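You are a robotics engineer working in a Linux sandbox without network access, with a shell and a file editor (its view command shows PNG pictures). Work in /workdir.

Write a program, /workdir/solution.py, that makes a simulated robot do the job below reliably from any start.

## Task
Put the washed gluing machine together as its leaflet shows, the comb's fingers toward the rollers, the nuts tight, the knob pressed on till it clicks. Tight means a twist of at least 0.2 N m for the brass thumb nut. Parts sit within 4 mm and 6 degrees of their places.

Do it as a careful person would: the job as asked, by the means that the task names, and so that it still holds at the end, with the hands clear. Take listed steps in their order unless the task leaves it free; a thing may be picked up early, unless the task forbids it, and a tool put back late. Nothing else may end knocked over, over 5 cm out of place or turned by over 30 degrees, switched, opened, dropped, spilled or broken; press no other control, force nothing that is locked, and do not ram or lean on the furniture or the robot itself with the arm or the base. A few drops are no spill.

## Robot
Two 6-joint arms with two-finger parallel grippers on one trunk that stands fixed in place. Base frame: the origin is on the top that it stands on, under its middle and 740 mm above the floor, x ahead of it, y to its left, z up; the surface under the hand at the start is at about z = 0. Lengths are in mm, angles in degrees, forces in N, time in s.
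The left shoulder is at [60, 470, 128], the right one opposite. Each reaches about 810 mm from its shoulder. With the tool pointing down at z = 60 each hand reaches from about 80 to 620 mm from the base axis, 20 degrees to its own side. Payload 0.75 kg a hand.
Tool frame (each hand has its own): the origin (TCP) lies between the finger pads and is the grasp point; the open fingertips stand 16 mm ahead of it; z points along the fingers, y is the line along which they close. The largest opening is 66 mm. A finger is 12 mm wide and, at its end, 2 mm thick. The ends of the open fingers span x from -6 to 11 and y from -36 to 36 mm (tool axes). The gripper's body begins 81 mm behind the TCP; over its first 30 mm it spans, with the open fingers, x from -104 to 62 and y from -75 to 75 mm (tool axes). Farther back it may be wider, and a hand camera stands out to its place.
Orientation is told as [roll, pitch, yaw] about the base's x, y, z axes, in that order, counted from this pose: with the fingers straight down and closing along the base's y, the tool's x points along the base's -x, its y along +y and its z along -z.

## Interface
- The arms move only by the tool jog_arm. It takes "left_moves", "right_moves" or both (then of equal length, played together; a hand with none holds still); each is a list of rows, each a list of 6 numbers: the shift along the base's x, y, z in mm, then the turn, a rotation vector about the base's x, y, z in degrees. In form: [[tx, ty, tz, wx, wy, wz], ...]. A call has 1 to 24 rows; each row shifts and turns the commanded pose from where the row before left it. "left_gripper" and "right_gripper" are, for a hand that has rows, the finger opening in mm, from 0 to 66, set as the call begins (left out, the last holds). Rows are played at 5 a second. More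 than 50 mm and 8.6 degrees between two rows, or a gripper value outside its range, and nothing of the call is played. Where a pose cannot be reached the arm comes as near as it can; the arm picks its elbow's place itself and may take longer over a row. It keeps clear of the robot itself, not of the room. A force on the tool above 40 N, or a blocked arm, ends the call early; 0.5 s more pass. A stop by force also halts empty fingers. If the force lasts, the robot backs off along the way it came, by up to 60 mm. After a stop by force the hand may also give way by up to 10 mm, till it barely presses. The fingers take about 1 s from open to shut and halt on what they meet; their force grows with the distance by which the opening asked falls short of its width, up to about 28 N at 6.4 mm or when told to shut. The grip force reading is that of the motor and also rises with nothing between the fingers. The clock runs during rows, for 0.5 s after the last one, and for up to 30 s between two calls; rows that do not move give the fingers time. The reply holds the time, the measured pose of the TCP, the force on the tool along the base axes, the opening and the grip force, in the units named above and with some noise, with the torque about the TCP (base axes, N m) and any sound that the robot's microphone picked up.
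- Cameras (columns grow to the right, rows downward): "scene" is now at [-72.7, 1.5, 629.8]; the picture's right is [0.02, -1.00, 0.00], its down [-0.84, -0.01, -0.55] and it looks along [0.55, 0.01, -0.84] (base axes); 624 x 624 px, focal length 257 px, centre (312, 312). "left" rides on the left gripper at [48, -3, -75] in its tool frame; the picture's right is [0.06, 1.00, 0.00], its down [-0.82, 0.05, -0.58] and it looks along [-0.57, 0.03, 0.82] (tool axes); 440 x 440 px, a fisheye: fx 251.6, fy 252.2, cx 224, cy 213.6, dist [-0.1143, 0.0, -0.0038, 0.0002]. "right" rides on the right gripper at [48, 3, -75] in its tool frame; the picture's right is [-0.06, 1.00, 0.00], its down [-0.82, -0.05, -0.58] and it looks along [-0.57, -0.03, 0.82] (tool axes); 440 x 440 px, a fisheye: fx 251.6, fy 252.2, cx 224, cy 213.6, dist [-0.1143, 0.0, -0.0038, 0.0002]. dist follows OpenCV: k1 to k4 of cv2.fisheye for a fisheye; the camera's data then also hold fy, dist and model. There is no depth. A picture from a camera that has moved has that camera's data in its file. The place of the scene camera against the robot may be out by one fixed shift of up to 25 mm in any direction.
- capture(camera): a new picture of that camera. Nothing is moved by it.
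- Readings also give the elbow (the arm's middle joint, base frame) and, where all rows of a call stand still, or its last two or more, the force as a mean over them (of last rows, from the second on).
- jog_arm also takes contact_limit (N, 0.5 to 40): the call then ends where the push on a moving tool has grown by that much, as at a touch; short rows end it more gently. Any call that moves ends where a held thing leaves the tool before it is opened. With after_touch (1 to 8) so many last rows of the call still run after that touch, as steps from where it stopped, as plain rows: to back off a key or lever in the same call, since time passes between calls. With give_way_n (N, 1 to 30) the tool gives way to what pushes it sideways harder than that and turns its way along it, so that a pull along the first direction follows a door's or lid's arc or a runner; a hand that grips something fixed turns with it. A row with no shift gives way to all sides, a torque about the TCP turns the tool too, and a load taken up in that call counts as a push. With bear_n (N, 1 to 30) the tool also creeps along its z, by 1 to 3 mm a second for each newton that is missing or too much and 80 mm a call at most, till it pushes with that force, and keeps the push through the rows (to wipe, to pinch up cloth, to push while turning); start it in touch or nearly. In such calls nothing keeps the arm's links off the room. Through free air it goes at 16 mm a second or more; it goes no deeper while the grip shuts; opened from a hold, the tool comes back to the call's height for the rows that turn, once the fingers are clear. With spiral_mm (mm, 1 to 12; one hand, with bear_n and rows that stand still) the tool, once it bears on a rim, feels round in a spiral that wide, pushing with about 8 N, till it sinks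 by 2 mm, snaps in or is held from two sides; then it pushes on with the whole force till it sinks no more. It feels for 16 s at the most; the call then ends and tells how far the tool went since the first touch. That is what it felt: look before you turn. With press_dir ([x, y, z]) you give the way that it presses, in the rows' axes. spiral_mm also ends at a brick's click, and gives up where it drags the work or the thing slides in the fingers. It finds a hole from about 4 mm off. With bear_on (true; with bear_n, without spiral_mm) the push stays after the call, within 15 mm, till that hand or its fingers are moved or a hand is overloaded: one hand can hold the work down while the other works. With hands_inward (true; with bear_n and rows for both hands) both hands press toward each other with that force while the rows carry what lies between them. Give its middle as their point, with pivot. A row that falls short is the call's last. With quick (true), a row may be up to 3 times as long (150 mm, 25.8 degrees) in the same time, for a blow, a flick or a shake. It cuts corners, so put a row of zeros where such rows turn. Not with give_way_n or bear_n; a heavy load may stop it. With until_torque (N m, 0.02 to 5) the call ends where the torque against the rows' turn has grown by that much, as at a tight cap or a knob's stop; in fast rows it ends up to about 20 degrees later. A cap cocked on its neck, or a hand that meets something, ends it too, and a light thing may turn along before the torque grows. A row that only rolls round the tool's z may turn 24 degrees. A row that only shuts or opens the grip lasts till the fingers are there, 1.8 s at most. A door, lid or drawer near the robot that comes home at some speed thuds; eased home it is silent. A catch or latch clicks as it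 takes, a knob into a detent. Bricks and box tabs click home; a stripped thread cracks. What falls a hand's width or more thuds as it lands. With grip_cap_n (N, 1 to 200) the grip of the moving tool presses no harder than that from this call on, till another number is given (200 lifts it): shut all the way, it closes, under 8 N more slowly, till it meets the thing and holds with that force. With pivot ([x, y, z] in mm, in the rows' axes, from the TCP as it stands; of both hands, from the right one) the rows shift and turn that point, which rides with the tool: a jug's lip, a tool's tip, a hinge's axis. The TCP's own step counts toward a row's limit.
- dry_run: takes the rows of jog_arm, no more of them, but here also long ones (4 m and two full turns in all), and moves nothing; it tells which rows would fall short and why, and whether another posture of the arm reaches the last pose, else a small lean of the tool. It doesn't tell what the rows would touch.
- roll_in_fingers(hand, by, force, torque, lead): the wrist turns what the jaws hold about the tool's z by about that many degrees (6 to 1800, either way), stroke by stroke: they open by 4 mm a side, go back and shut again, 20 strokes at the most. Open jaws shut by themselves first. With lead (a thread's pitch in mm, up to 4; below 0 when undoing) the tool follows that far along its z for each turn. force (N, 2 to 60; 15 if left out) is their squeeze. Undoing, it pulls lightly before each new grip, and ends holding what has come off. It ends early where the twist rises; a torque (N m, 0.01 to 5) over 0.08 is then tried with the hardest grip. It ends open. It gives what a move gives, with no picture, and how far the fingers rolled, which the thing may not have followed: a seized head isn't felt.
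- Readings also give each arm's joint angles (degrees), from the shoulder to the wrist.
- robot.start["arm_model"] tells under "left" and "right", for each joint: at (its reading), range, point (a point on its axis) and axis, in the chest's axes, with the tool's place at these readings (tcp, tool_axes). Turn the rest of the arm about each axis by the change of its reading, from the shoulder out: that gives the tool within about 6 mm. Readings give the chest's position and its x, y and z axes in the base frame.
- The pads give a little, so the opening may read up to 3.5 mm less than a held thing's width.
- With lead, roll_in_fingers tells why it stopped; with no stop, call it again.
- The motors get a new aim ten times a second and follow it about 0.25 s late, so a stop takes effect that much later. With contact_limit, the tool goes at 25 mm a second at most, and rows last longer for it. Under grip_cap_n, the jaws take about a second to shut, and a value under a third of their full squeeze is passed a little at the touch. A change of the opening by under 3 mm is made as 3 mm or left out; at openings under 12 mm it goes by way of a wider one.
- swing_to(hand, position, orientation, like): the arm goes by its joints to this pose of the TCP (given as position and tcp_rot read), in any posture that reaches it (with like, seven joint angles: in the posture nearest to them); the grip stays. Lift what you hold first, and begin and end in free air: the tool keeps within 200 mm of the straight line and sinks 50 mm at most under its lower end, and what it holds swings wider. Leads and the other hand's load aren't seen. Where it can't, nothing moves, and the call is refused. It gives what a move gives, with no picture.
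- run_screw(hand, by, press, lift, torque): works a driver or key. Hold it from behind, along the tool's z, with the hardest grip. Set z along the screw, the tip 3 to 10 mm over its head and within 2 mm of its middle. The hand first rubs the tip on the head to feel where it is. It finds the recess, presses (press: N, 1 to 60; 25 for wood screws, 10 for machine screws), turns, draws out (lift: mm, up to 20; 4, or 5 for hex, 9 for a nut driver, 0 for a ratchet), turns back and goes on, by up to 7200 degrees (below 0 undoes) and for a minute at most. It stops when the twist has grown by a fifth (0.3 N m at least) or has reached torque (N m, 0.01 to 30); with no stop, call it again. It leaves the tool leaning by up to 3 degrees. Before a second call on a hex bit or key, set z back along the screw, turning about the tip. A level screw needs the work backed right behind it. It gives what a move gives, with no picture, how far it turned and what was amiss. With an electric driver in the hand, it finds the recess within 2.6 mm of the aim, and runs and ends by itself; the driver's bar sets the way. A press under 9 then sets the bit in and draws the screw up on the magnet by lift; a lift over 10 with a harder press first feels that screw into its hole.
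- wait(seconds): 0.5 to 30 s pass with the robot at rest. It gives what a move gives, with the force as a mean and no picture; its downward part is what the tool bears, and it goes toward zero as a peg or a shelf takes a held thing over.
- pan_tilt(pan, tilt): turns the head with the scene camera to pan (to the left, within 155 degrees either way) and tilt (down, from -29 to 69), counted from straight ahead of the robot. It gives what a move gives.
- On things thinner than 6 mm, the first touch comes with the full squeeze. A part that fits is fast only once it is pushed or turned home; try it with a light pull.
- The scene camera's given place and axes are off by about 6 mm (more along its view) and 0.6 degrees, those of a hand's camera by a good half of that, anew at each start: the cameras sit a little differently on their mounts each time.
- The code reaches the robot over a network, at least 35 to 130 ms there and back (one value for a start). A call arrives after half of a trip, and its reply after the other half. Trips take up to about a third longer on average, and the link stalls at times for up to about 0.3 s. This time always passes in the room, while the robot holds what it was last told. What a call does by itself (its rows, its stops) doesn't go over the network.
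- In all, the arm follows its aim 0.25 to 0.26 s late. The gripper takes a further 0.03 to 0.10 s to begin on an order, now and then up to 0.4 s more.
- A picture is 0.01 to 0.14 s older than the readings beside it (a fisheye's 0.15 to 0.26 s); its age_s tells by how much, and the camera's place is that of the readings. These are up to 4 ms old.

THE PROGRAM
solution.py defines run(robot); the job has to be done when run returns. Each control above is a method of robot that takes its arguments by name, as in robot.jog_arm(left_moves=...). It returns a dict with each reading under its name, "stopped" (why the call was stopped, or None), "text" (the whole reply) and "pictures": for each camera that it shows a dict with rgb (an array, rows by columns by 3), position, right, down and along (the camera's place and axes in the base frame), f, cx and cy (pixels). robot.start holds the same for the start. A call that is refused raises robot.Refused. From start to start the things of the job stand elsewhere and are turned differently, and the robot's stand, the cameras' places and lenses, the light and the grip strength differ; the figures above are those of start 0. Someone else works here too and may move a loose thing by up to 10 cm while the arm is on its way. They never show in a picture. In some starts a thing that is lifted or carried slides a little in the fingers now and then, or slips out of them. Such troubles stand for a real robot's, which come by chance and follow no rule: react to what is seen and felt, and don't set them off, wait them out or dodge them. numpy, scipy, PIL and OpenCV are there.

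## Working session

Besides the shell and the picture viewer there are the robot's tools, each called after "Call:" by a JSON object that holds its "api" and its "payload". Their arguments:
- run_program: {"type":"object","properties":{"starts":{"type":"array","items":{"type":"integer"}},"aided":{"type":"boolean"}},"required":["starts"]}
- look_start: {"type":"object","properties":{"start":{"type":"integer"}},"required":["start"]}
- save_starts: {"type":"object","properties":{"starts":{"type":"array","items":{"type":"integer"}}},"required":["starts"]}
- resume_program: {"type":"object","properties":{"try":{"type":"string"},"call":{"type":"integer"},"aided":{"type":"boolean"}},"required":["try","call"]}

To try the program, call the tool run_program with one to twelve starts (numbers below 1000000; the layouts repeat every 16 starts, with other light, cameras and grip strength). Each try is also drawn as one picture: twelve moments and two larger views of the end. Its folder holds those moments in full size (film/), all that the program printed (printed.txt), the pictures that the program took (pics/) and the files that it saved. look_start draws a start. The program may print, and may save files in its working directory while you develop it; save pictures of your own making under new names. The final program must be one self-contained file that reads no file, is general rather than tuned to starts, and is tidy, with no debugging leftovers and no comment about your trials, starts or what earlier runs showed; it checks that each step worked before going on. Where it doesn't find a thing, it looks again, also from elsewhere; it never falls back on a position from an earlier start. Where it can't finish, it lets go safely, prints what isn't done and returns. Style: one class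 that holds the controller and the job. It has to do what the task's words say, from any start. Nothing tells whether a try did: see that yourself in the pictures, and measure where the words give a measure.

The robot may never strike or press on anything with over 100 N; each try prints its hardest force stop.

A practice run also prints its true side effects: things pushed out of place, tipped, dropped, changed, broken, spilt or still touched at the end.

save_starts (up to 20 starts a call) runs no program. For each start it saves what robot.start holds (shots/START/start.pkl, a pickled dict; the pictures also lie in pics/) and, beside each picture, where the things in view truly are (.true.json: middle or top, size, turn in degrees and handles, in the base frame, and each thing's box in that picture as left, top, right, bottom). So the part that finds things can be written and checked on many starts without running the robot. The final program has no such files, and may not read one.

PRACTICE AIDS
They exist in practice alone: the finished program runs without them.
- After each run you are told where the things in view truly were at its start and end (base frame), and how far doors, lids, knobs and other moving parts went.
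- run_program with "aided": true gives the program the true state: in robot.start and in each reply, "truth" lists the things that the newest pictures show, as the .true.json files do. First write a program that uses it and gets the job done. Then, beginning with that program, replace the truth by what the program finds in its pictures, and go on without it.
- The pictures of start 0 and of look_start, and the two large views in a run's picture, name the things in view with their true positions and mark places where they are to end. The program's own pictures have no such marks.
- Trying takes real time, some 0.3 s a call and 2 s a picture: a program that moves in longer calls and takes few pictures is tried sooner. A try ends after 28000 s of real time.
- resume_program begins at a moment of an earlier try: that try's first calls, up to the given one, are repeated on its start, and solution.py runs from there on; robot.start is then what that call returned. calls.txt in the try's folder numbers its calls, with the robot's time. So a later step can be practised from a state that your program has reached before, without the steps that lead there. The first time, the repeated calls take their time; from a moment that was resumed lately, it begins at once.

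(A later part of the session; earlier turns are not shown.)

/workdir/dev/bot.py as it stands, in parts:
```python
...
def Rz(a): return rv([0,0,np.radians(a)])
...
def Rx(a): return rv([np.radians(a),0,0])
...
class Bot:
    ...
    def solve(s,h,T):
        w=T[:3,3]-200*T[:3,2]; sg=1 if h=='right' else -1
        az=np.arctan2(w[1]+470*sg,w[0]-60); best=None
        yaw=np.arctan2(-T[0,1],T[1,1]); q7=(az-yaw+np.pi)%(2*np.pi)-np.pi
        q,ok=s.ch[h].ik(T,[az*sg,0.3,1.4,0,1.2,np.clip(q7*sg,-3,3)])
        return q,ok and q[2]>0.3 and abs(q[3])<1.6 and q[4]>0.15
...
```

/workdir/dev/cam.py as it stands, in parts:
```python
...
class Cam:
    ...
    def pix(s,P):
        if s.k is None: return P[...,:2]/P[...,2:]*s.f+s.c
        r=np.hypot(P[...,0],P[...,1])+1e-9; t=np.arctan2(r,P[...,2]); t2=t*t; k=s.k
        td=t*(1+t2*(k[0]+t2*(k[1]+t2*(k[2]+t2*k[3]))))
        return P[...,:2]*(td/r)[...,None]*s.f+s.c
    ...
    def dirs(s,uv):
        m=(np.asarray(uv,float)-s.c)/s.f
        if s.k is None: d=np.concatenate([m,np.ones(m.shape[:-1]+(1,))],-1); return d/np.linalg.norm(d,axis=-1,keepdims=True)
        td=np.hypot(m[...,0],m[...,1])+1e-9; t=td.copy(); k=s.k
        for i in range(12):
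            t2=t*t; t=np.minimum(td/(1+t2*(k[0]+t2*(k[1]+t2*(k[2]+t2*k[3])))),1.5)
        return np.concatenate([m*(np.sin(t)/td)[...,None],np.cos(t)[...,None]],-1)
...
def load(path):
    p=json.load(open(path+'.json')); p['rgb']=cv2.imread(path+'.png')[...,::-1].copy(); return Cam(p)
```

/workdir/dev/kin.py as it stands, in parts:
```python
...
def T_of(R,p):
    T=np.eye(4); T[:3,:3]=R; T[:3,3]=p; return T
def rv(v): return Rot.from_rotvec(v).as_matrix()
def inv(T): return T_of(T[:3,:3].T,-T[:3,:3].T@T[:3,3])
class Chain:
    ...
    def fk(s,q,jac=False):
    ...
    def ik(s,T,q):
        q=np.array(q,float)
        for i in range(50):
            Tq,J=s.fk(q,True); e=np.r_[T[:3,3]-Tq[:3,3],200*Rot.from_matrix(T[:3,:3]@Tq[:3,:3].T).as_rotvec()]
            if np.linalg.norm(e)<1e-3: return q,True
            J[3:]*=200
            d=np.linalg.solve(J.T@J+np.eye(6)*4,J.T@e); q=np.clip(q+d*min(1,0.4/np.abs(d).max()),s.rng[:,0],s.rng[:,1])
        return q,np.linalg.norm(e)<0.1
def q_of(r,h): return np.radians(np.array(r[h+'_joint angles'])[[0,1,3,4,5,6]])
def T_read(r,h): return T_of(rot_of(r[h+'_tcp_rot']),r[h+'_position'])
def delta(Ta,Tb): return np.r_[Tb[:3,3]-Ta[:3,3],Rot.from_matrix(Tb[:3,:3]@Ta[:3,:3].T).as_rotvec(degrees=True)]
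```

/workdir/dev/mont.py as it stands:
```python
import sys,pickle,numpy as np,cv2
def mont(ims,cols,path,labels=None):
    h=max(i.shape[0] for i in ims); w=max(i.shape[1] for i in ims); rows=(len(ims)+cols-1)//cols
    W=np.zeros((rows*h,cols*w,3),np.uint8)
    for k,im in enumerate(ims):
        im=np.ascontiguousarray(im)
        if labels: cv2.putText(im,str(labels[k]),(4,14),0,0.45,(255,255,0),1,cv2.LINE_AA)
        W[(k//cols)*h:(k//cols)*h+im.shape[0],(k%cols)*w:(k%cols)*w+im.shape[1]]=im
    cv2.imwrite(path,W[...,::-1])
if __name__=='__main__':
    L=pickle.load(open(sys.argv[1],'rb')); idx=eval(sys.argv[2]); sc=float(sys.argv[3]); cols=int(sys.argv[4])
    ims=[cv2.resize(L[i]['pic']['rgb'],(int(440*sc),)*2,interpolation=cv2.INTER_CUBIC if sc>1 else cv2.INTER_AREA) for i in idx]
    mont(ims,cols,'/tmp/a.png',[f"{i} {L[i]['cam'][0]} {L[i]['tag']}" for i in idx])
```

```bash
cd /workdir/dev; cat > eng.py <<'EOF'
import numpy as np, cv2
from cam import *
AX=np.eye(3)
class Shape:
    """boxes: (x0,x1,y0,y1,z0,z1); rods/holes: (axis, a, b, lo, hi, r) with a, b the other two coordinates in x,y,z order."""
    def __init__(s,boxes=(),rods=(),holes=(),lines=(),step=2.0,like=None):
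        s.boxes=np.sort(np.array(boxes,float).reshape(-1,3,2),axis=2); s.rods=list(rods); s.holes=list(holes); s.step=step
        s.counts=[]; it=iter(like.counts) if like else None
        def count(l):
            n=next(it) if like else max(int(round(l/step)),1); s.counts.append(n); return n
        s.count=count
        P=[];D=[]
        segs=list(lines)
        for b in s.boxes:
            for k in range(3):
                i,j=[a for a in range(3) if a!=k]
                for u in b[i]:
                    for v in b[j]:
                        p=np.zeros((2,3)); p[:,k]=b[k]; p[:,i]=u; p[:,j]=v; segs.append(p)
        for a,b in np.array(segs,float).reshape(-1,2,3):
            l=np.linalg.norm(b-a); n=count(l); P.append(a+np.outer((np.arange(n)+.5)/n,b-a)); D.append(np.tile((b-a)/l,(n,1)))
        for k,a,b,lo,hi,r in s.rods+s.holes:
            i,j=[x for x in range(3) if x!=k]; n=count(max(2*np.pi*r,8*step)); t=(np.arange(n)+.5)/n*2*np.pi
            for e in (lo,hi):
                P.append(np.outer(a+r*np.cos(t),AX[i])+np.outer(b+r*np.sin(t),AX[j])+e*AX[k]); D.append(np.outer(-np.sin(t),AX[i])+np.outer(np.cos(t),AX[j]))
        s.nrod=[count(abs(r[4]-r[3])) for r in s.rods]
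        P=np.vstack(P);D=np.vstack(D)
        if like: s.keep=like.keep
        else:
            U=np.cross(D,[.53,.31,.79]); U/=np.linalg.norm(U,axis=1)[:,None]; V=np.cross(D,U)
            fill=sum(s.solid(P+0.25*(np.cos(t)*U+np.sin(t)*V)).astype(int) for t in np.arange(16)*np.pi/8)
            s.keep=((fill>0)&(fill<7))|((fill>9)&(fill<16))
        s.P=P[s.keep]; s.D=D[s.keep]
    def solid(s,P):
        def inrod(rod):
            k,a,b,lo,hi,r=rod; i,j=[x for x in range(3) if x!=k]
            return (np.hypot(P[:,i]-a,P[:,j]-b)<r)&(P[:,k]>min(lo,hi))&(P[:,k]<max(lo,hi))
        m=((P[:,None]>s.boxes[:,:,0])&(P[:,None]<s.boxes[:,:,1])).all(2).any(1)
        for r in s.rods: m|=inrod(r)
        for r in s.holes: m&=~inrod(r)
        return m
    def edges(s,eye):
        P=[s.P];D=[s.D]
        for (k,a,b,lo,hi,r),n in zip(s.rods,s.nrod):
            i,j=[x for x in range(3) if x!=k]; d=np.hypot(eye[i]-a,eye[j]-b); t0=np.arctan2(eye[j]-b,eye[i]-a); dt=np.arccos(min(r/d,1))
            for t in (t0-dt,t0+dt):
                P.append((a+r*np.cos(t))*AX[i]+(b+r*np.sin(t))*AX[j]+np.outer(lo+(hi-lo)*(np.arange(n)+.5)/n,AX[k])); D.append(np.tile(AX[k],(n,1)))
        return np.vstack(P),np.vstack(D)
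    def hides(s,eye,P,grow=-0.15):
        d=P-eye; d=np.where(np.abs(d)<1e-9,1e-9,d); out=np.zeros(len(P),bool); w=1/d
        for b in s.boxes:
            a=(b[:,0]-grow-eye)*w; c=(b[:,1]+grow-eye)*w
            t0=np.minimum(a,c).max(1); t1=np.maximum(a,c).min(1); out|=(t0<t1)&(t0<1)&(t1>0)
        for k,a,b,lo,hi,r in s.rods:
            i,j=[x for x in range(3) if x!=k]; ei,ej=eye[i]-a,eye[j]-b
            A=d[:,i]**2+d[:,j]**2; B=d[:,i]*ei+d[:,j]*ej; disc=B*B-A*(ei*ei+ej*ej-(r+grow)**2); q=np.sqrt(np.maximum(disc,0))
            u=(min(lo,hi)-grow-eye[k])*w[:,k]; v=(max(lo,hi)+grow-eye[k])*w[:,k]
            t0=np.maximum((-B-q)/A,np.minimum(u,v)); t1=np.minimum((-B+q)/A,np.maximum(u,v)); out|=(disc>0)&(t0<t1)&(t0<1)&(t1>0)
        return out
def app(T,P): return P@T[:3,:3].T+T[:3,3]
def free_mask(rgb):
    g=cv2.GaussianBlur(rgb,(0,0),1).max(2); m=np.zeros(g.shape,np.uint8); cv2.circle(m,(224,214),226,1,-1)
    m[:4]=m[-4:]=0; m[:,:4]=m[:,-4:]=0
    dark=((g<0.42*np.percentile(g[m>0],70))&(rgb[...,0].astype(int)-rgb[...,1]<12)).astype(np.uint8)
    n,l=cv2.connectedComponents(cv2.morphologyEx(dark,cv2.MORPH_OPEN,np.ones((5,5))))
    f=np.isin(l,[k for k in set(l[425,220:221])|set(l[380,40:60])|set(l[380,390:410]) if k]).astype(np.uint8)
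    return (m>0)&(cv2.dilate(f,np.ones((9,9)))==0)
def visible(cam,shape,X,free,others=()):
    """X: shape -> camera.  Returns indices of edge samples in view."""
    eye=inv(X)[:3,3]; P,D=shape.edges(eye); Q=app(X,P); uv=cam.pix(Q); k=np.round(uv).astype(int); H,W=free.shape
    ok=(Q[:,2]>5)&(k[:,0]>=0)&(k[:,0]<W)&(k[:,1]>=0)&(k[:,1]<H); i=np.nonzero(ok)[0]; i=i[free[k[i,1],k[i,0]]]
    t=cam.pix(Q[i]+D[i]@X[:3,:3].T*0.1)-uv[i]; sc=cam.f[0]/np.linalg.norm(Q[i],axis=1)*0.1
    i=i[np.linalg.norm(t,axis=1)>0.25*sc]
    i=i[~shape.hides(eye,P[i])]
    for sh,Y in others:
        Z=inv(Y); i=i[~sh.hides(Z[:3,3],app(Z,Q[i]),0.0)]
    return i
def geometry(cam,Q,Dc):
    uv=cam.pix(Q); G=np.stack([cam.pix(Q+0.05*a)-uv for a in AX],2)/0.05
    t=np.einsum('nij,nj->ni',G,Dc); l=np.linalg.norm(t,axis=1); t/=l[:,None]; n=np.c_[-t[:,1],t[:,0]]
    return uv,t,n,np.einsum('ni,nij->nj',n,G),l
def profiles(img,uv,t,n,reach):
    o=np.arange(-reach-1,reach+1.01,0.5); pr=0
    for a in (-1,0,1):
        m=(uv[:,None]+o[None,:,None]*n[:,None]+a*t[:,None]).astype(np.float32)
        pr=pr+cv2.remap(img,m[...,0],m[...,1],cv2.INTER_CUBIC,borderMode=cv2.BORDER_REPLICATE)/3
    d=pr[:,2:]-pr[:,:-2]
    return o[1:-1],np.sqrt((d*d).sum(2)),pr
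def peaks(o,g):
    a,b,c=g[:,:-2],g[:,1:-1],g[:,2:]; pk=(b>a)&(b>=c)
    pos=o[1:-1]+0.25*(a-c)/np.minimum(a-2*b+c,-1e-6)
    return np.where(pk,pos,99),np.where(pk,b,0)
def draw(cam,items,free,sc=2,gamma=0.7):
    im=cv2.resize((255*(cam.rgb/255.)**gamma).astype(np.uint8),None,fx=sc,fy=sc,interpolation=cv2.INTER_CUBIC)
    for k,(sh,X) in enumerate(items):
        i=visible(cam,sh,X,free,items[:k]+items[k+1:]); P,_=sh.edges(inv(X)[:3,3])
        for u,v in (cam.pix(app(X,P[i]))+.5)*sc-.5:
            if 0<=v<im.shape[0]-1 and 0<=u<im.shape[1]-1: im[int(round(v)),int(round(u))]=[(0,255,255),(0,0,255),(255,0,255),(0,255,0)][k%4]; 
            if sc>2 and 0<=v<im.shape[0]-2 and 0<=u<im.shape[1]-2: im[int(v):int(v)+2,int(u):int(u)+2]=[(0,255,255),(0,0,255),(255,0,255),(0,255,0)][k%4]
    return im
def prep(rgb): return cv2.GaussianBlur(np.sqrt(rgb.astype(np.float32)+6)*16,(0,0),0.6)
def moved(X,d):
    return X@T_of(rv(d[3:]),d[:3])
def fit(cam,img,free,shape,X,sig=(10,10,10,.1,.1,.1),reach=(8,4,2.5),others=()):
    X0=X; W0=np.diag(1/np.array(sig,float)**2)
    for R in reach:
        i=visible(cam,shape,X,free,others); P,D=shape.edges(inv(X)[:3,3]); P=P[i];D=D[i]
        if len(i)<6: return X,0,0,None
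        uv,t,n,g,l=geometry(cam,app(X,P),D@X[:3,:3].T); o,G,_=profiles(img,uv,t,n,R); pos,st=peaks(o,G)
        g=g@X[:3,:3]; J=np.c_[g,np.cross(P,g)]; ww=np.minimum(l*shape.step/2.5,1)
        st=st*st/(st*st+8**2); E=inv(X0)@X; e0=np.r_[E[:3,3],Rot.from_matrix(E[:3,:3]).as_rotvec()]; d=np.zeros(6)
        for s in np.geomspace(R*0.6,max(R*0.2,0.6),6):
            r=pos-(J@d)[:,None]; w=st*np.exp(-0.5*(r/s)**2); ws=w.sum(1); m=(w*pos.clip(-50,50)).sum(1)/(ws+1e-9); w=ww*ws/(ws+0.15)/max(s,1)**2
            H=J.T@(J*w[:,None]); d=np.linalg.solve(H+W0,J.T@(w*m)-W0@e0)
        X=moved(X,d)
    r=pos-(J@d)[:,None]; hit=(st*np.exp(-0.5*(r/0.8)**2)).max(1)
    return X,float((hit*ww).sum()/ww.sum()),float(ww.sum()),H
def coarse(cam,img,free,shape,X,reach,others=()):
    i=visible(cam,shape,X,free,others); P,D=shape.edges(inv(X)[:3,3]); Q=app(X,P[i])
    if len(i)<6: return X
    uv,t,n,g,l=geometry(cam,Q,D[i]@X[:3,:3].T)
    b=cv2.GaussianBlur(img,(0,0),1.0); gx=cv2.Sobel(b,cv2.CV_32F,1,0)/8; gy=cv2.Sobel(b,cv2.CV_32F,0,1)/8
    bins=(np.round(np.arctan2(n[:,1],n[:,0])/np.pi*8).astype(int))%8; S=0; ww=np.minimum(l*shape.step/2.5,1)
    for k in range(8):
        a=k*np.pi/8; u=np.linalg.norm(gx*np.cos(a)+gy*np.sin(a),axis=2); v=np.linalg.norm(gy*np.cos(a)-gx*np.sin(a),axis=2)
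        m=np.maximum(u-v,0); m=np.pad(m/(m+6)*free,reach)
        for (x,y),w in zip(np.round(uv[bins==k]).astype(int),ww[bins==k]): S=S+w*m[y:y+2*reach+1,x:x+2*reach+1]
    y,x=np.unravel_index(S.argmax(),S.shape); c=uv.mean(0)
    a,b=cam.dirs(c),cam.dirs(c+[x-reach,y-reach])
    return T_of(rv(np.cross(a,b)),[0,0,0])@X
EOF
cat > ba.py <<'EOF'
from eng import *
def adjust(make,P,views,free_keys,rounds=4,reach=(3,2),fixed=None,verbose=True):
    """views: list of dict(cam,img,free,X,others). joint fit of dims and per-view poses"""
    for rd in range(rounds):
        sh=make(P); nk=len(free_keys); A=np.eye(nk)*1e-2; b=np.zeros(nk); sc=[]
        pert=[make({**P,k:P[k]+0.01},like=sh) for k in free_keys]
        for v in views:
            cam=v['cam']; v['X'],v['score'],nn,_=fit(cam,v['img'],v['free'],sh,v['X'],v.get('sig',(10,10,10,.1,.1,.1)),reach=reach,others=v.get('others',())); X=v['X']; sc.append(v['score'])
            if v['score']<0.3: continue
            eye=inv(X)[:3,3]; i=visible(cam,sh,X,v['free'],v.get('others',())); Pp,D=sh.edges(eye); Pp=Pp[i];D=D[i]
            uv,t,n,g,l=geometry(cam,app(X,Pp),D@X[:3,:3].T); o,G,_=profiles(v['img'],uv,t,n,3); pos,st=peaks(o,G)
            st=st*st/(st*st+64); s=2.0 if rd<rounds/2 else 1.0
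            w=st*np.exp(-0.5*(pos/s)**2); k=w.argmax(1); ar=np.arange(len(k)); m=pos[ar,k].clip(-9,9); w=w[ar,k]*np.minimum(l*sh.step/2.5,1)
            g=g@X[:3,:3]; Jp=np.c_[g,np.cross(Pp,g)]; Jk=np.stack([((q.edges(eye)[0][i]-Pp)*g).sum(1)/0.01 for q in pert],1)
            Hpp=Jp.T@(Jp*w[:,None])+np.diag(1/np.array(v.get('sig',(10,10,10,.1,.1,.1)))**2); Hpk=Jp.T@(Jk*w[:,None]); K=np.linalg.solve(Hpp,np.c_[Hpk,Jp.T@(w*m)])
            A+=Jk.T@(Jk*w[:,None])-Hpk.T@K[:,:-1]; b+=Jk.T@(w*m)-Hpk.T@K[:,-1]
        d=np.linalg.solve(A,b).clip(-2,2)
        for k,x in zip(free_keys,d): P[k]+=x
        if verbose: print(rd,'score',np.round(np.mean(sc),3),'step',np.abs(d).max().round(2))
    sd=np.sqrt(np.diag(np.linalg.inv(A)))
    print({k:(round(float(P[k]),2),round(float(e),2)) for k,e in zip(free_keys,sd)})
    return P
EOF
cat > fit_frame.py <<'EOF'
import pickle
from ba import *
from mont import mont
np.set_printoptions(precision=2,suppress=True,linewidth=170,floatmode='fixed')
P={'x0': -59.3, 'x1': -48.4, 'x2': -40.8, 'x3': -32.8, 'x4': -12.3, 'x5': 12.3, 'x6': 32.5, 'x7': 36.5, 'x8': 45.1, 'x9': 59.5, 'zb': 6.5, 'zt': 70.2, 'zc': 53.0, 'zp': 106.0, 'zm': 33.4, 'zr': 45.2, 'yo': 100, 'yi': 90.4, 'zs': 132.0, 'xs': 26.0,'xs2':26., 'bx': 69.0,'bx2':69., 'by': 118.4,'rs':3.,'zt2':70.,'ys':95.}
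def make(P,like=None):
    globals().update(P)
    cols=[(x0,x1,zt),(x1,x2,zc),(x2,x3,zt),(x3,x4,zp),(x4,x5,zm),(x5,x6,zp),(x6,x7,zt2),(x7,x8,zr),(x8,x9,zt2)]
    return Shape([(-bx,bx2,-by,by,0,zb)]+[(a,b,s*yi,s*yo,zb,z) for s in (1,-1) for a,b,z in cols],[(2,x,s*ys,zp,zs,rs) for s in (1,-1) for x in (-xs,xs2)],step=2.5,like=like)
if __name__=='__main__':
    L=pickle.load(open('../runs/005_start4/log.pkl','rb'))[:18]+pickle.load(open('../runs/004_start4/log.pkl','rb'))[1:36]
    F=T_of(np.eye(3),[301,-52,0]); V=[]; sh=make(P)
    for l in L:
        c=Cam(l['pic']); v=dict(cam=c,img=prep(c.rgb),free=free_mask(c.rgb),l=l); best=None
        for dx in ((0,0,0),(0,8,0),(0,-8,0),(0,0,8),(8,0,0),(-8,0,0)):
            X=coarse(c,v['img'],v['free'],sh,inv(c.T)@F@T_of(np.eye(3),dx),30); X,s,n,_=fit(c,v['img'],v['free'],sh,X,reach=(10,6,4,2.5))
            if best is None or s>best[1]: best=X,s
        v['X']=best[0]; V.append(v)
    P=adjust(make,P,V,[k for k in P if k not in('yo','x4')],rounds=8)
    for i,v in enumerate(V): print(i,v['l']['cam'],round(v['score'],2),delta(np.eye(4),v['cam'].T@v['X']))
    sh=make(P)
    mont([draw(V[i]['cam'],[(sh,V[i]['X'])],V[i]['free'],2.2)[:720] for i in (1,7,10,13)],2,'/tmp/a.png')
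    pickle.dump((P,[(v['l'],v['X'],v['score']) for v in V]),open('frame4.pkl','wb'))
EOF
time python3 fit_frame.py
```

```text
0 score 0.684 step 1.06
1 score 0.746 step 0.49
2 score 0.751 step 0.43
3 score 0.757 step 0.39
4 score 0.762 step 0.18
5 score 0.763 step 0.14
6 score 0.764 step 0.1
7 score 0.765 step 0.06
{'x0': (-59.13, 0.04), 'x1': (-47.82, 0.05), 'x2': (-40.61, 0.05), 'x3': (-32.43, 0.04), 'x5': (11.77, 0.03), 'x6': (31.88, 0.04), 'x7': (35.3, 0.05), 'x8': (44.24, 0.04), 'x9': (58.52, 0.05), 'zb': (6.5, 0.08), 'zt': (69.1, 0.09), 'zc': (51.86, 0.12), 'zp': (104.64, 0.09), 'zm': (32.78, 0.09), 'zr': (44.18, 0.11), 'yi': (90.93, 0.02), 'zs': (130.62, 0.12), 'xs': (24.09, 0.04), 'xs2': (23.76, 0.04), 'bx': (68.73, 0.05), 'bx2': (67.8, 0.05), 'by': (118.96, 0.04), 'rs': (2.52, 0.02), 'zt2': (68.94, 0.1), 'ys': (95.65, 0.03)}
0 right 0.78 [295.60 -59.07  14.00   1.04  -1.36   1.82]
1 right 0.77 [304.24 -63.74   8.29   0.30  -2.57   0.21]
2 right 0.78 [302.78 -65.03   6.29   0.14  -2.56   0.18]
3 right 0.79 [297.82 -63.88   6.78  -0.20  -2.08   0.77]
4 right 0.77 [302.05 -62.06  10.11   1.23  -2.24   0.79]
5 right 0.81 [300.66 -49.70  11.16   1.04  -0.88   2.20]
6 right 0.8 [301.58 -51.05   9.02   1.08  -1.50   1.53]
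7 right 0.8 [301.76 -52.12   7.94   1.13  -1.67   1.34]
8 right 0.72 [297.62 -41.84  13.28   1.38   0.72   2.59]
9 right 0.7 [296.76 -42.87   9.77   1.30   1.32   2.47]
10 right 0.72 [298.00 -43.68   8.40   1.13   1.24   2.38]
11 right 0.76 [282.88 -49.93   9.28  -0.18   0.85   2.57]
12 right 0.78 [289.12 -45.69  17.10   1.53   0.26   2.44]
13 right 0.8 [294.66 -43.55  20.29   2.61   0.10   2.01]
14 right 0.82 [287.06 -53.04  15.71   1.14   1.42   2.69]
15 right 0.8 [287.58 -50.23  16.70   1.43   0.81   2.55]
16 right 0.77 [279.12 -51.97   1.23  -1.43   1.64   2.18]
17 right 0.78 [280.26 -55.27  -0.80  -1.87   1.15   1.75]
18 right 0.8 [288.18 -47.67  15.37   0.99   0.25   2.60]
19 right 0.84 [293.81 -45.49  19.32   2.07   0.24   2.47]
20 right 0.76 [281.56 -50.86   8.13  -0.56   0.98   2.50]
21 right 0.79 [288.17 -43.08  13.36   0.85   0.77   2.70]
22 right 0.81 [294.82 -43.17  16.44   1.75   0.41   2.69]
23 right 0.8 [287.95 -44.83   8.75  -0.89   1.05   2.54]
24 right 0.79 [292.64 -47.17  13.60   0.96   0.34   2.84]
25 right 0.82 [295.70 -50.08  13.30   1.02   0.11   2.81]
26 right 0.82 [301.56 -50.56  11.52   1.36  -1.19   1.95]
27 right 0.77 [288.94 -51.48  14.94   1.03   0.87   2.82]
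28 right 0.78 [290.94 -56.07  16.38   1.09  -0.22   2.58]
29 right 0.79 [296.48 -58.39  15.63   1.18  -1.44   1.92]
30 right 0.77 [296.20 -58.56  17.36   1.38  -0.56   2.60]
31 right 0.74 [284.70 -53.60  14.66   0.53   0.08   2.51]
32 right 0.79 [288.86 -41.05  13.27   0.96   0.90   2.65]
33 right 0.76 [295.21 -41.19  13.28   1.02   0.89   2.67]
34 right 0.74 [298.21 -41.18  13.28   1.43   0.75   2.71]
35 right 0.76 [300.49 -43.12  15.94   1.65  -0.33   2.46]
36 right 0.82 [301.50 -48.10  19.17   1.16  -1.02   2.05]
37 right 0.76 [297.08 -53.85  15.81   1.34  -0.11   2.75]
38 right 0.8 [293.48 -54.08  14.49   0.67   0.35   2.84]
39 right 0.79 [299.55 -50.63  13.95   1.46   0.03   2.71]
40 left 0.71 [305.50 -50.65  11.65  -0.17  -1.19   1.38]
41 left 0.71 [299.96 -53.04  14.02  -0.95  -0.88   0.78]
42 left 0.75 [301.84 -53.42  12.67  -0.34  -0.94   1.45]
43 left 0.74 [297.05 -50.34  10.05  -0.11   0.12   0.98]
44 left 0.68 [301.99 -43.65  11.62  -0.08  -0.49   1.26]
45 left 0.72 [300.13 -40.86  10.09   0.04  -0.02   0.99]
46 left 0.68 [305.51 -40.85  11.40   0.17  -0.48   1.29]
47 left 0.63 [299.39 -46.47  12.93  -0.53  -0.48   1.03]
48 left 0.73 [304.22 -52.44  12.47  -0.10  -0.98   1.37]
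49 left 0.74 [308.55 -48.00  11.05   0.48  -0.81   1.30]
50 left 0.71 [308.67 -43.59  10.55   0.80  -0.72   1.20]
51 left 0.72 [305.14 -41.11  12.11   0.38  -0.63   1.22]
52 left 0.78 [304.58 -42.38  13.84  -0.18  -0.59   1.08]
real	0m56.880s
user	0m52.523s
sys	0m4.513s
```

View /tmp/a.png

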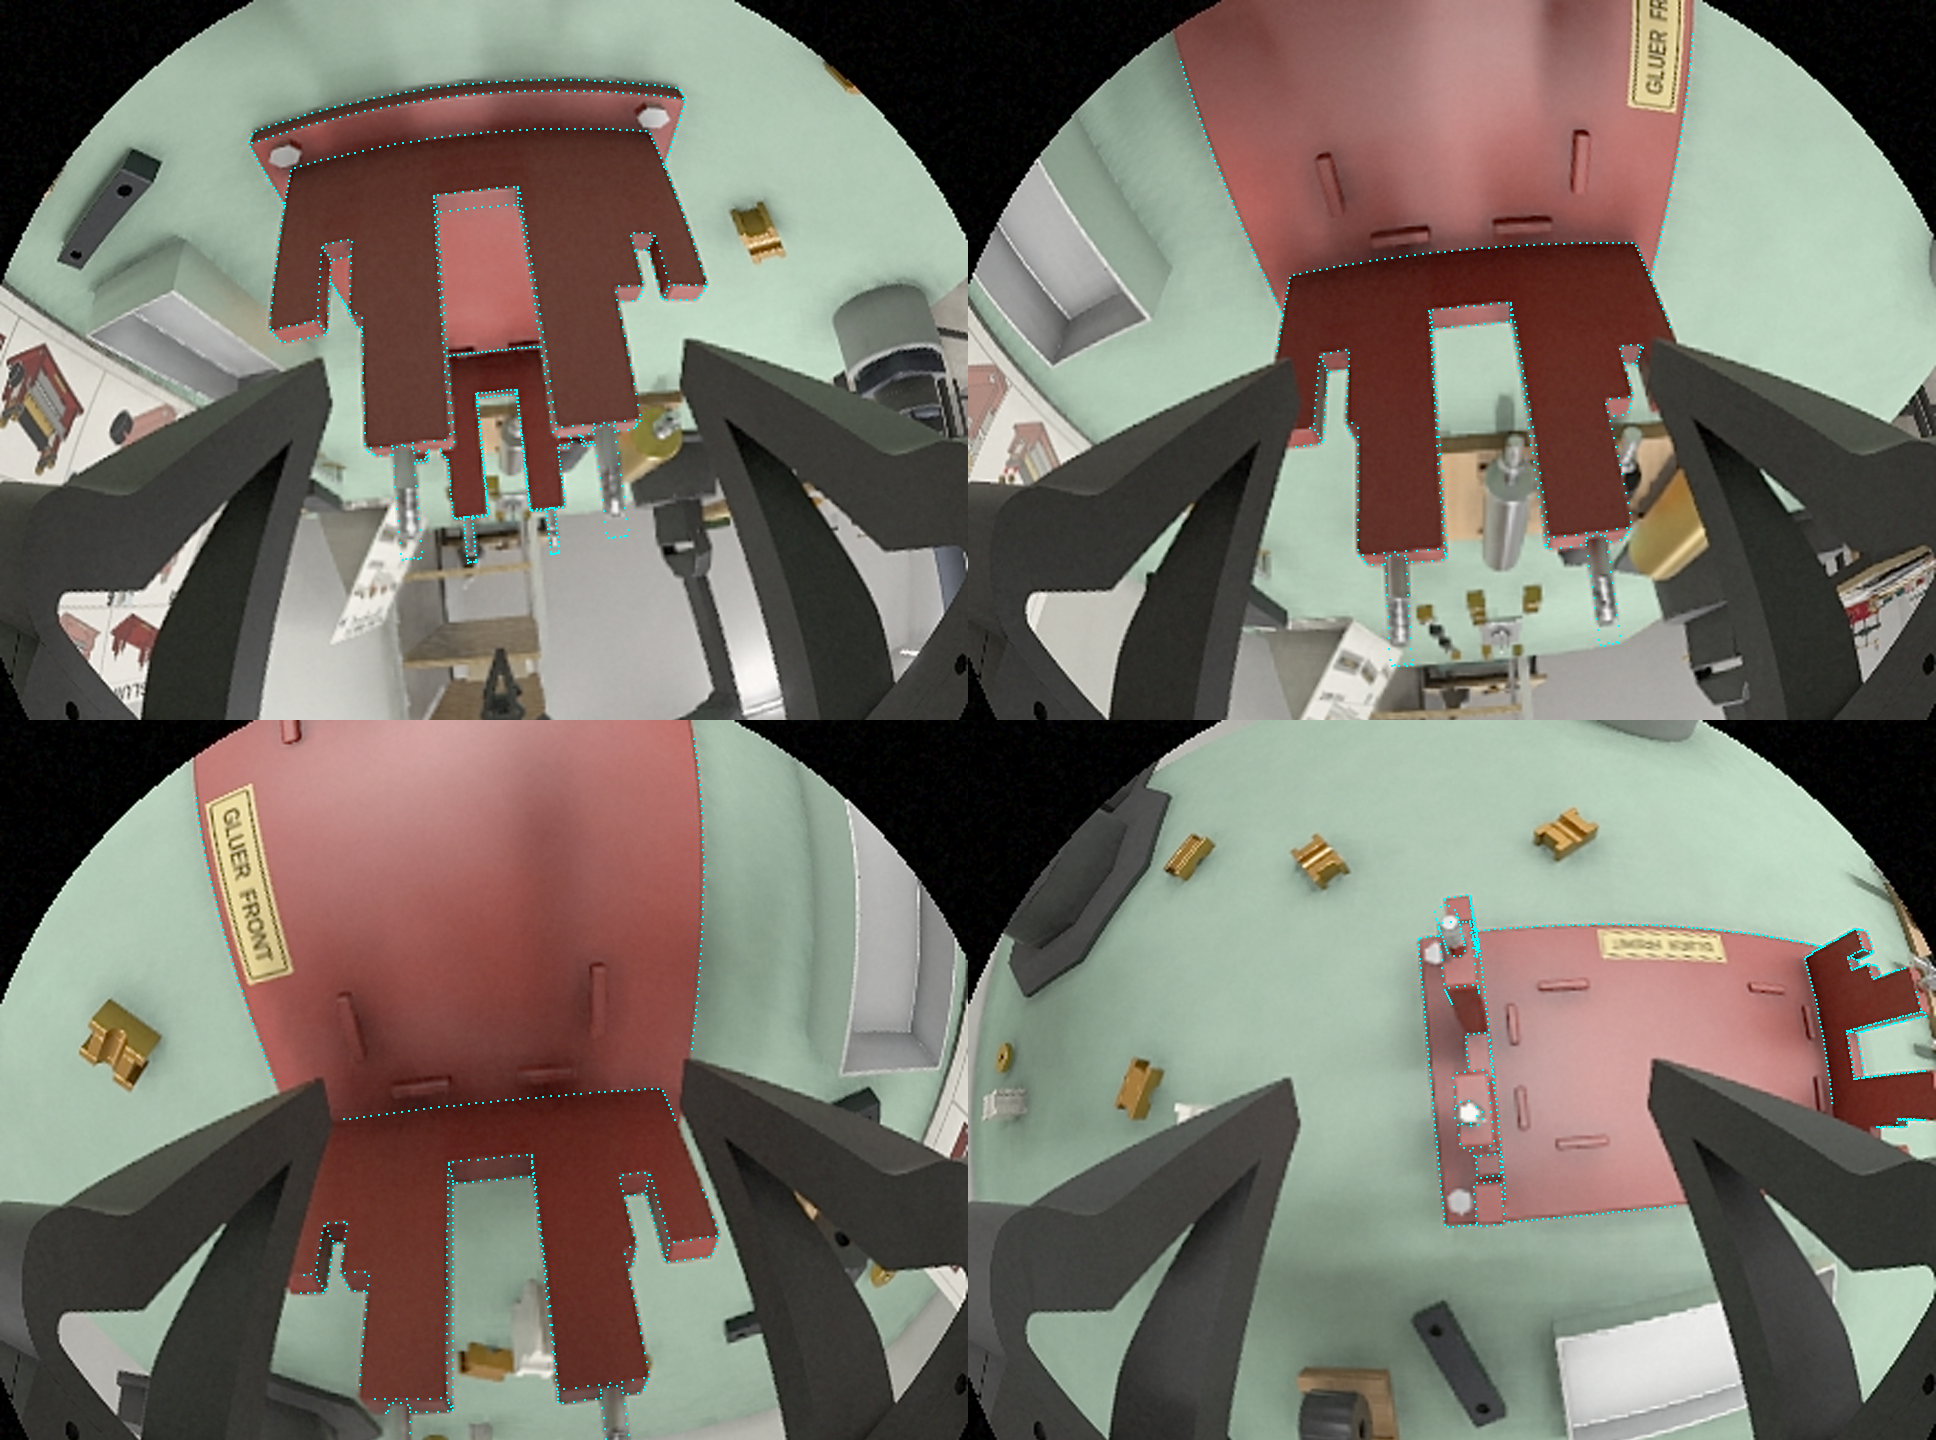

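```bash
cd /workdir/dev; cat > fit_kin.py <<'EOF'
import pickle
from cam import *
from scipy.optimize import least_squares
np.set_printoptions(precision=2,suppress=True,linewidth=170,floatmode='fixed')
P,V=pickle.load(open('frame4.pkl','rb'))
am=pickle.load(open('../shots/4/start.pkl','rb'))['arm_model']
ch={h:Chain(am[h],np.array([0,0,128.])) for h in am}
D=[]
for l,X,s in V:
    h=l['cam']; c=Cam(l['pic']); Tr=T_read(l['r'],h); q,_=ch[h].ik(Tr,q_of(l['r'],h)); D.append([h,q,inv(Tr)@c.T,X,c.T,Tr])
M={}
for h in ch:
    Ms=np.array([d[2] for d in D if d[0]==h]); M[h]=T_of(Rot.from_matrix(Ms[:,:3,:3]).mean().as_matrix(),Ms[:,:3,3].mean(0)); print(M[h][:3].ravel(),Ms[:,:3,3].std(0))
for d in D: d[1],_=ch[d[0]].ik(d[4]@inv(M[d[0]]),d[1])
def torque(h,q):
    c=ch[h]; T=np.eye(4); A=[];Pt=[]
    for i in range(6):
        A.append(T[:3,:3]@c.ax[i]); Pt.append(T[:3,:3]@c.pt[i]+T[:3,3]); R=rv(c.ax[i]*(q[i]-c.at[i])); T=T@T_of(R,c.pt[i]-R@c.pt[i])
    T=T@c.T0
    ms=[(1,0.8,Pt[1]*.3+Pt[2]*.7),(2,0.7,(Pt[2]+Pt[4])/2),(5,0.75,T[:3,3]-125*T[:3,2]-8*T[:3,0])]
    return np.array([sum(m*np.cross(p-Pt[j],[0,0,-9.81])@A[j] for k,m,p in ms if k>=j)/1000 for j in range(6)])
tau=[torque(d[0],d[1]) for d in D]
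def res(x,sag=1):
    F=T_of(rv([0,0,x[2]/57.3]),[x[0],x[1],0]); out=[]
    for (h,q,_,X,_,_),t in zip(D,tau):
        y=x[4+18*(h=='left'):][:18]
        C=ch[h].fk(q+np.radians(y[:6]+sag*y[12:]*t))@M[h]@T_of(rv(y[9:12]/57.3),y[6:9])
        Xs=X.copy(); Xs[:3,3]*=x[3]; Ct=F@inv(Xs); e=delta(C,Ct); out+=list(e[:3])+list(e[3:]*3)
    for k in (4,22): out+=list(x[k:k+6]/3)+list(x[k+6:k+9]/3)+list(x[k+9:k+12]/.4)+list(x[k+12:k+18]/2)
    return np.array(out)
for sag in (0,1):
    s=least_squares(res,np.r_[298,-50,1,1.045,np.zeros(36)],args=(sag,))
    print(s.x[:3],round(s.x[3],4)); print(s.x[4:].reshape(6,6)); R=s.fun[:6*len(D)].reshape(-1,6)/[1,1,1,3,3,3]; print('rms',R.std(0))
for d,r,t in list(zip(D,R,tau))[::3]: print(d[0],np.degrees(d[1]).round(),r,t)
EOF
python3 fit_kin.py
```

```text
[  0.06  -0.82  -0.57  47.69   1.00   0.05   0.03  -3.46   0.00  -0.58   0.82 -74.72] [0.11 0.11 0.11]
[ -0.06  -0.82  -0.57  47.02   1.00  -0.05  -0.04   3.22   0.00  -0.57   0.82 -74.29] [0.15 0.17 0.18]
[298.77 -51.67  -0.16] 1.0476
[[ 0.13  0.17 -0.14 -0.94  0.85  2.88]
 [-2.99  1.20  2.67 -0.17  0.22  0.27]
 [-0.00 -0.00  0.00 -0.00  0.00  0.00]
 [-0.08  0.19  0.01  0.76  0.13 -1.47]
 [ 3.32  1.32 -1.63  0.23  0.27  0.16]
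 [ 0.00  0.00  0.00  0.00  0.00  0.00]]
rms [0.49 0.36 0.62 0.13 0.13 0.08]
[299.26 -51.50  -0.17] 1.0474
[[ 0.09  0.42  0.24 -0.93  0.93  2.85]
 [-2.99  1.16  2.93 -0.20  0.22  0.27]
 [ 0.00 -0.03 -0.17  0.21  0.66 -0.03]
 [-0.14  0.36  1.07  0.76  0.09 -1.53]
 [ 3.35  1.39 -1.79  0.25  0.27  0.16]
 [-0.00 -0.02 -0.33 -0.31  0.24  0.02]]
rms [0.47 0.34 0.48 0.14 0.14 0.07]
right [ 39.00  -6.00 113.00  18.00  61.00 -58.00] [-0.25 -0.24  0.13  0.03 -0.15  0.00] [ 0.00  3.81  3.24 -0.19  0.12  0.00]
right [ 37.00  -6.00 134.00  43.00  29.00 -66.00] [-0.12  0.13 -0.34  0.19 -0.14  0.09] [ 0.00  3.35  2.85 -0.16  0.13  0.00]
right [ 56.00  20.00  87.00  22.00  52.00 -45.00] [ 0.11 -0.33  0.15 -0.01  0.01  0.01] [ 0.00  6.46  3.35 -0.18  0.21  0.00]
right [ 60.00  27.00  71.00  -6.00  92.00 150.00] [-0.39  0.21  0.52  0.05  0.03  0.03] [ 0.00  6.81  3.05  0.08 -0.15 -0.00]
right [50.00 13.00 82.00  7.00 91.00 50.00] [ 0.77  0.14 -0.49 -0.09  0.18  0.05] [ 0.00  5.70  3.20 -0.02 -0.02 -0.00]
right [ 54.00  25.00  68.00  -1.00 108.00  -7.00] [ 1.10 -0.07 -0.88 -0.03  0.28  0.03] [ 0.00  6.67  3.09  0.01 -0.14  0.00]
right [53.00 10.00 84.00 -0.00 86.00 52.00] [ 0.92  0.10  0.04 -0.02  0.21  0.02] [ 0.00  5.47  3.26  0.05  0.03 -0.00]
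right [62.00 17.00 75.00 -1.00 88.00 62.00] [-0.29 -0.18  0.09  0.01 -0.08 -0.03] [ 0.00  6.13  3.26  0.06  0.02 -0.00]
right [59.00 28.00 57.00  0.00 95.00 14.00] [-0.18  0.09  0.05 -0.11  0.02 -0.08] [0.00 7.12 3.28 0.01 0.05 0.00]
right [ 60.00  24.00  65.00  -7.00 105.00 -31.00] [ 0.47  0.02 -0.09 -0.04  0.05 -0.04] [ 0.00  6.64  3.15  0.03 -0.08  0.00]
right [ 43.00  10.00  84.00   1.00  87.00 -76.00] [ 0.44  0.00 -1.10 -0.02  0.23  0.00] [ 0.00  5.42  3.22 -0.07 -0.00  0.00]
right [ 59.00  24.00  64.00  -1.00  93.00 118.00] [-0.31 -0.38  0.69  0.18 -0.03  0.05] [ 0.00  6.72  3.19  0.06 -0.04 -0.00]
right [ 42.00  -2.00 104.00  19.00  64.00 126.00] [ 0.41 -1.06 -0.67  0.36  0.10  0.03] [ 0.00  4.21  3.27 -0.12  0.09 -0.00]
right [ 58.00  25.00  63.00   1.00  94.00 -83.00] [ 0.17  0.21  0.07 -0.07  0.05  0.01] [ 0.00  6.78  3.22 -0.07 -0.01  0.00]
left [ 66.00  38.00  39.00  -0.00 102.00  66.00] [-0.53  0.12 -0.04  0.03 -0.12 -0.08] [0.00 7.78 3.18 0.05 0.02 0.00]
left [ 48.00   6.00  92.00  15.00  69.00 -46.00] [ 0.30  0.07  0.47  0.05 -0.03 -0.04] [ 0.00  5.17  3.37 -0.17  0.15  0.00]
left [67.00 34.00 47.00 -1.00 99.00 97.00] [-0.98  0.29  0.20 -0.06 -0.21 -0.05] [ 0.00  7.48  3.19  0.07 -0.01  0.00]
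left [ 58.00  29.00  55.00   1.00  99.00 -91.00] [ 0.24  0.18 -0.94 -0.05  0.13  0.07] [ 0.00  7.11  3.19 -0.07 -0.03  0.00]
```

```bash
cd /workdir/dev; cat >> fit_kin.py <<'EOF'
x=s.x
def truecam(l):
    h=l['cam']; c=Cam(l['pic']); q,_=ch[h].ik(c.T@inv(M[h]),q_of(l['r'],h)); y=x[4+18*(h=='left'):][:18]
    return ch[h].fk(q+np.radians(y[:6]+y[12:]*torque(h,q)))@M[h]@T_of(rv(y[9:12]/57.3),y[6:9])
L=pickle.load(open('../runs/005_start4/log.pkl','rb'))
for l in L: l['C']=truecam(l)
pickle.dump(L,open('views4.pkl','wb'))
EOF
python3 fit_kin.py >/dev/null; cat > fit_parts.py <<'EOF'
import pickle,sys
from ba import *
from bot import Rz,Rx
from mont import mont
np.set_printoptions(precision=2,suppress=True,linewidth=170,floatmode='fixed')
L=pickle.load(open('views4.pkl','rb'))
def slider(P,like=None):
    globals().update(P); g=[(1,0,zg,-W,W,r)]+([(1,0,z0,-W,W,r0)] if H>20 else [])
    xr=np.sqrt(max(r*r-(zg-H)**2,1))
    return Shape([(-a,a,-b,b,0,H),(-A,A,b,W,0,H),(-A,A,-b,-W,0,H)],holes=g,lines=[((s*xr,-W,H),(s*xr,W,H)) for s in (1,-1)],step=1,like=like)
def cap(P,like=None):
    globals().update(P); return Shape([(-A,A,-W,W,0,H)],holes=[(2,s*xh,0,0,H,r) for s in (1,-1)],step=1,like=like)
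def nut(P,like=None):
    globals().update(P); return Shape(rods=[(2,0,0,0,H,R)],holes=[(2,0,0,0,H,r)],step=1,like=like)
def knob(P,like=None):
    globals().update(P); return Shape(rods=[(1,0,0,-W,W,R)],holes=[(1,0,0,0,W,r)],step=1,like=like)
def pan(P,like=None):
    globals().update(P); return Shape([(-A,A,-W,W,0,t),(-A,-A+t,-W,W,0,H),(A-t,A,-W,W,0,H),(-A,A,-W,-W+t,0,H),(-A,A,W-t,W,0,H)],step=2,like=like)
def pose(x,y,z,yaw,flip=0): return T_of(Rz(yaw)@Rx(flip),[x,y,z])
jobs={'brg':(slider,dict(a=11.8,b=5.5,A=16,W=9.5,H=16,r=5.5,zg=16),'a b W H r zg',[(range(18,24),pose(164,-226,0,30)),(range(24,30),pose(278,-350,16,-35,180))]),
 'spacer':(slider,dict(a=11.8,b=5.5,A=16,W=9.5,H=42,r=5.5,zg=42,z0=0,r0=5.5),'a b W H r zg r0 z0',[(range(30,36),pose(312,-285,0,68))]),
 'cap':(cap,dict(A=35,W=9,H=12,xh=25,r=3.5),'W H xh r',[(range(36,42),pose(445,-175,0,23))]),
 'nut':(nut,dict(H=11,R=13,r=3.7),'H r',[(range(42,46),pose(378,-384,0,0))]),
 'knob':(knob,dict(W=17,R=23,r=5),'W R r',[(range(46,56),pose(458,-225,30,0))]),
 'pan':(pan,dict(A=34,W=80,H=28,t=1.5),'A H t',[([8,9,11,12,13,15,16],pose(451,-44,0,5))]),
 }
ims=[]
for name in sys.argv[1:]:
    make,P,keys,sets=jobs[name]; V=[]; sh=make(P)
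    for idx,F in sets:
        for i in idx:
            c=Cam(L[i]['pic']); c.T=L[i]['C']; v=dict(cam=c,img=prep(c.rgb),free=free_mask(c.rgb),i=i,sig=(3,3,.7,.01,.01,.1) if name!='knob' else (3,3,3,.01,.01,.1)); best=None
            for dy in (0,-12,12):
                X=coarse(c,v['img'],v['free'],sh,inv(c.T)@F@T_of(Rz(dy),[0,0,0]),40 if name=='knob' else 14); X,s,n,_=fit(c,v['img'],v['free'],sh,X,v['sig'],reach=(8,6,4,2.5))
                if best is None or s>best[1]: best=X,s
            v['X']=best[0]; V.append(v)
    P=adjust(make,P,V,keys.split(),rounds=6,verbose=False); sh=make(P)
    for k,v in enumerate(V):
        print(name,v['i'],round(v['score'],2),delta(np.eye(4),v['cam'].T@v['X']))
        if k%2==0:
            u=v['cam'].pix(app(v['X'],sh.P).mean(0)); im=np.pad(draw(v['cam'],[(sh,v['X'])],v['free'],2.5),((160,160),(160,160),(0,0))); x,y=(u*2.5).astype(int); ims.append(im[y:y+320,x:x+320])
mont(ims,6,'/tmp/a.png')
EOF
python3 fit_parts.py brg spacer cap nut knob pan
```

```text
{'a': (12.03, 0.04), 'b': (5.84, 0.03), 'W': (9.46, 0.03), 'H': (15.63, 0.1), 'r': (5.68, 0.07), 'zg': (16.4, 0.21)}
brg 18 0.91 [ 162.58 -229.11   -4.07   -2.61    0.63   29.82]
brg 19 0.83 [ 163.39 -230.00   -2.82   -0.46    0.01   30.00]
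brg 20 0.85 [ 164.23 -228.65   -2.84   -0.63    0.07   29.70]
brg 21 0.79 [ 164.34 -228.73   -4.27   -0.27    1.57   29.96]
brg 22 0.74 [ 162.80 -228.69   -2.76   -0.88    0.13   29.86]
brg 23 0.85 [ 163.77 -227.36   -3.65   -0.59   -0.21   29.50]
brg 24 0.87 [ 275.18 -351.88   11.99  170.20  -53.76   -1.67]
brg 25 0.79 [ 273.68 -355.52   13.33  171.67  -53.25    0.51]
brg 26 0.81 [ 274.13 -354.72   13.25  170.85  -54.14    0.29]
brg 27 0.89 [ 272.99 -353.85   12.40  169.59  -52.85   -2.16]
brg 28 0.46 [ 275.09 -351.32   13.06 -171.88   53.00    1.96]
brg 29 0.86 [ 273.49 -353.48   13.56  171.64  -53.58   -0.58]
{'a': (12.03, 0.09), 'b': (5.84, 0.06), 'W': (9.42, 0.05), 'H': (42.32, 0.38), 'r': (6.5, 2.19), 'zg': (45.82, 5.27), 'r0': (3.49, 10.0), 'z0': (-1.07, 10.0)}
spacer 30 0.9 [ 307.08 -284.26   -1.56    1.39    0.96   61.27]
spacer 31 0.17 [ 310.45 -280.36   -5.95    3.59    0.84   61.19]
spacer 32 0.27 [ 306.31 -291.59   -7.06    0.09    2.76   59.38]
spacer 33 0.36 [ 301.59 -280.79   -1.71    4.18    3.48   55.22]
spacer 34 0.27 [ 305.84 -283.87   -1.96    2.08    2.36   55.13]
spacer 35 0.36 [ 301.02 -287.71   -2.00   -0.39    1.94   62.08]
{'W': (9.09, 0.05), 'H': (11.76, 0.68), 'xh': (25.05, 0.13), 'r': (3.96, 0.08)}
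cap 36 0.94 [ 443.80 -176.07   -0.54    2.36    1.36   22.29]
cap 37 0.2 [ 457.34 -166.34    5.99    0.62   -3.18   11.13]
cap 38 0.12 [ 452.95 -171.19    7.44    1.54   -4.07   28.35]
cap 39 0.54 [ 442.31 -176.10   -1.59   -0.55    2.87   24.04]
cap 40 0.65 [ 442.52 -173.57   -0.94   -3.13   -0.03   49.45]
cap 41 0.25 [ 437.97 -184.30   -2.61   -3.90    2.95   40.13]
{'H': (9.71, 0.12), 'r': (3.71, 0.06)}
nut 42 0.88 [ 374.92 -385.75   -3.60   -1.38    2.66   11.92]
nut 43 0.69 [ 376.57 -386.40    0.09   -1.20    1.83  -13.10]
nut 44 0.79 [ 375.90 -383.94    0.35   -1.36    0.77    0.86]
nut 45 0.72 [ 374.63 -385.67   -1.75   -1.25    2.10    0.12]
{'W': (16.98, 0.22), 'R': (23.0, 0.3), 'r': (4.47, 0.23)}
knob 46 0.43 [ 478.61 -243.86   25.98   -7.98   -8.92   -3.82]
knob 47 0.32 [ 473.08 -225.97   32.83   -3.29   -6.77   -3.43]
knob 48 0.23 [ 452.51 -229.41   27.26   -1.36    3.23   10.19]
knob 49 0.55 [ 450.03 -241.37   23.67   -6.67    4.47   12.50]
knob 50 0.39 [ 448.89 -239.05   18.30   -4.63    7.63    8.80]
knob 51 0.5 [ 466.97 -240.64   43.09   -2.37   -8.10   -3.64]
knob 52 0.26 [ 458.60 -238.98   28.18   -2.88   -0.07   -4.07]
knob 53 0.18 [ 481.85 -231.01   40.70   -1.11  -11.77   -0.78]
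knob 54 0.15 [ 447.13 -206.46   36.55   10.35    4.02   13.25]
knob 55 0.28 [ 442.41 -212.38   50.72    8.97    3.01   -6.96]
{'A': (33.91, 0.68), 'H': (26.54, 0.9), 't': (-0.36, 0.95)}
pan 8 0.68 [449.81 -46.49  -1.89   0.45   0.83   6.61]
pan 9 0.74 [449.78 -46.71  -1.88   0.99   1.16   6.90]
pan 11 0.77 [452.09 -46.37  -4.30   0.78   1.14   6.19]
pan 12 0.86 [454.06 -45.98  -6.75   0.09   0.38   5.39]
pan 13 0.89 [451.51 -44.92  -0.89   1.79   0.70   5.21]
pan 15 0.93 [452.19 -44.75  -5.03   1.12   0.94   6.14]
pan 16 0.64 [453.37 -46.23  -3.88   0.78   0.32   7.64]
```

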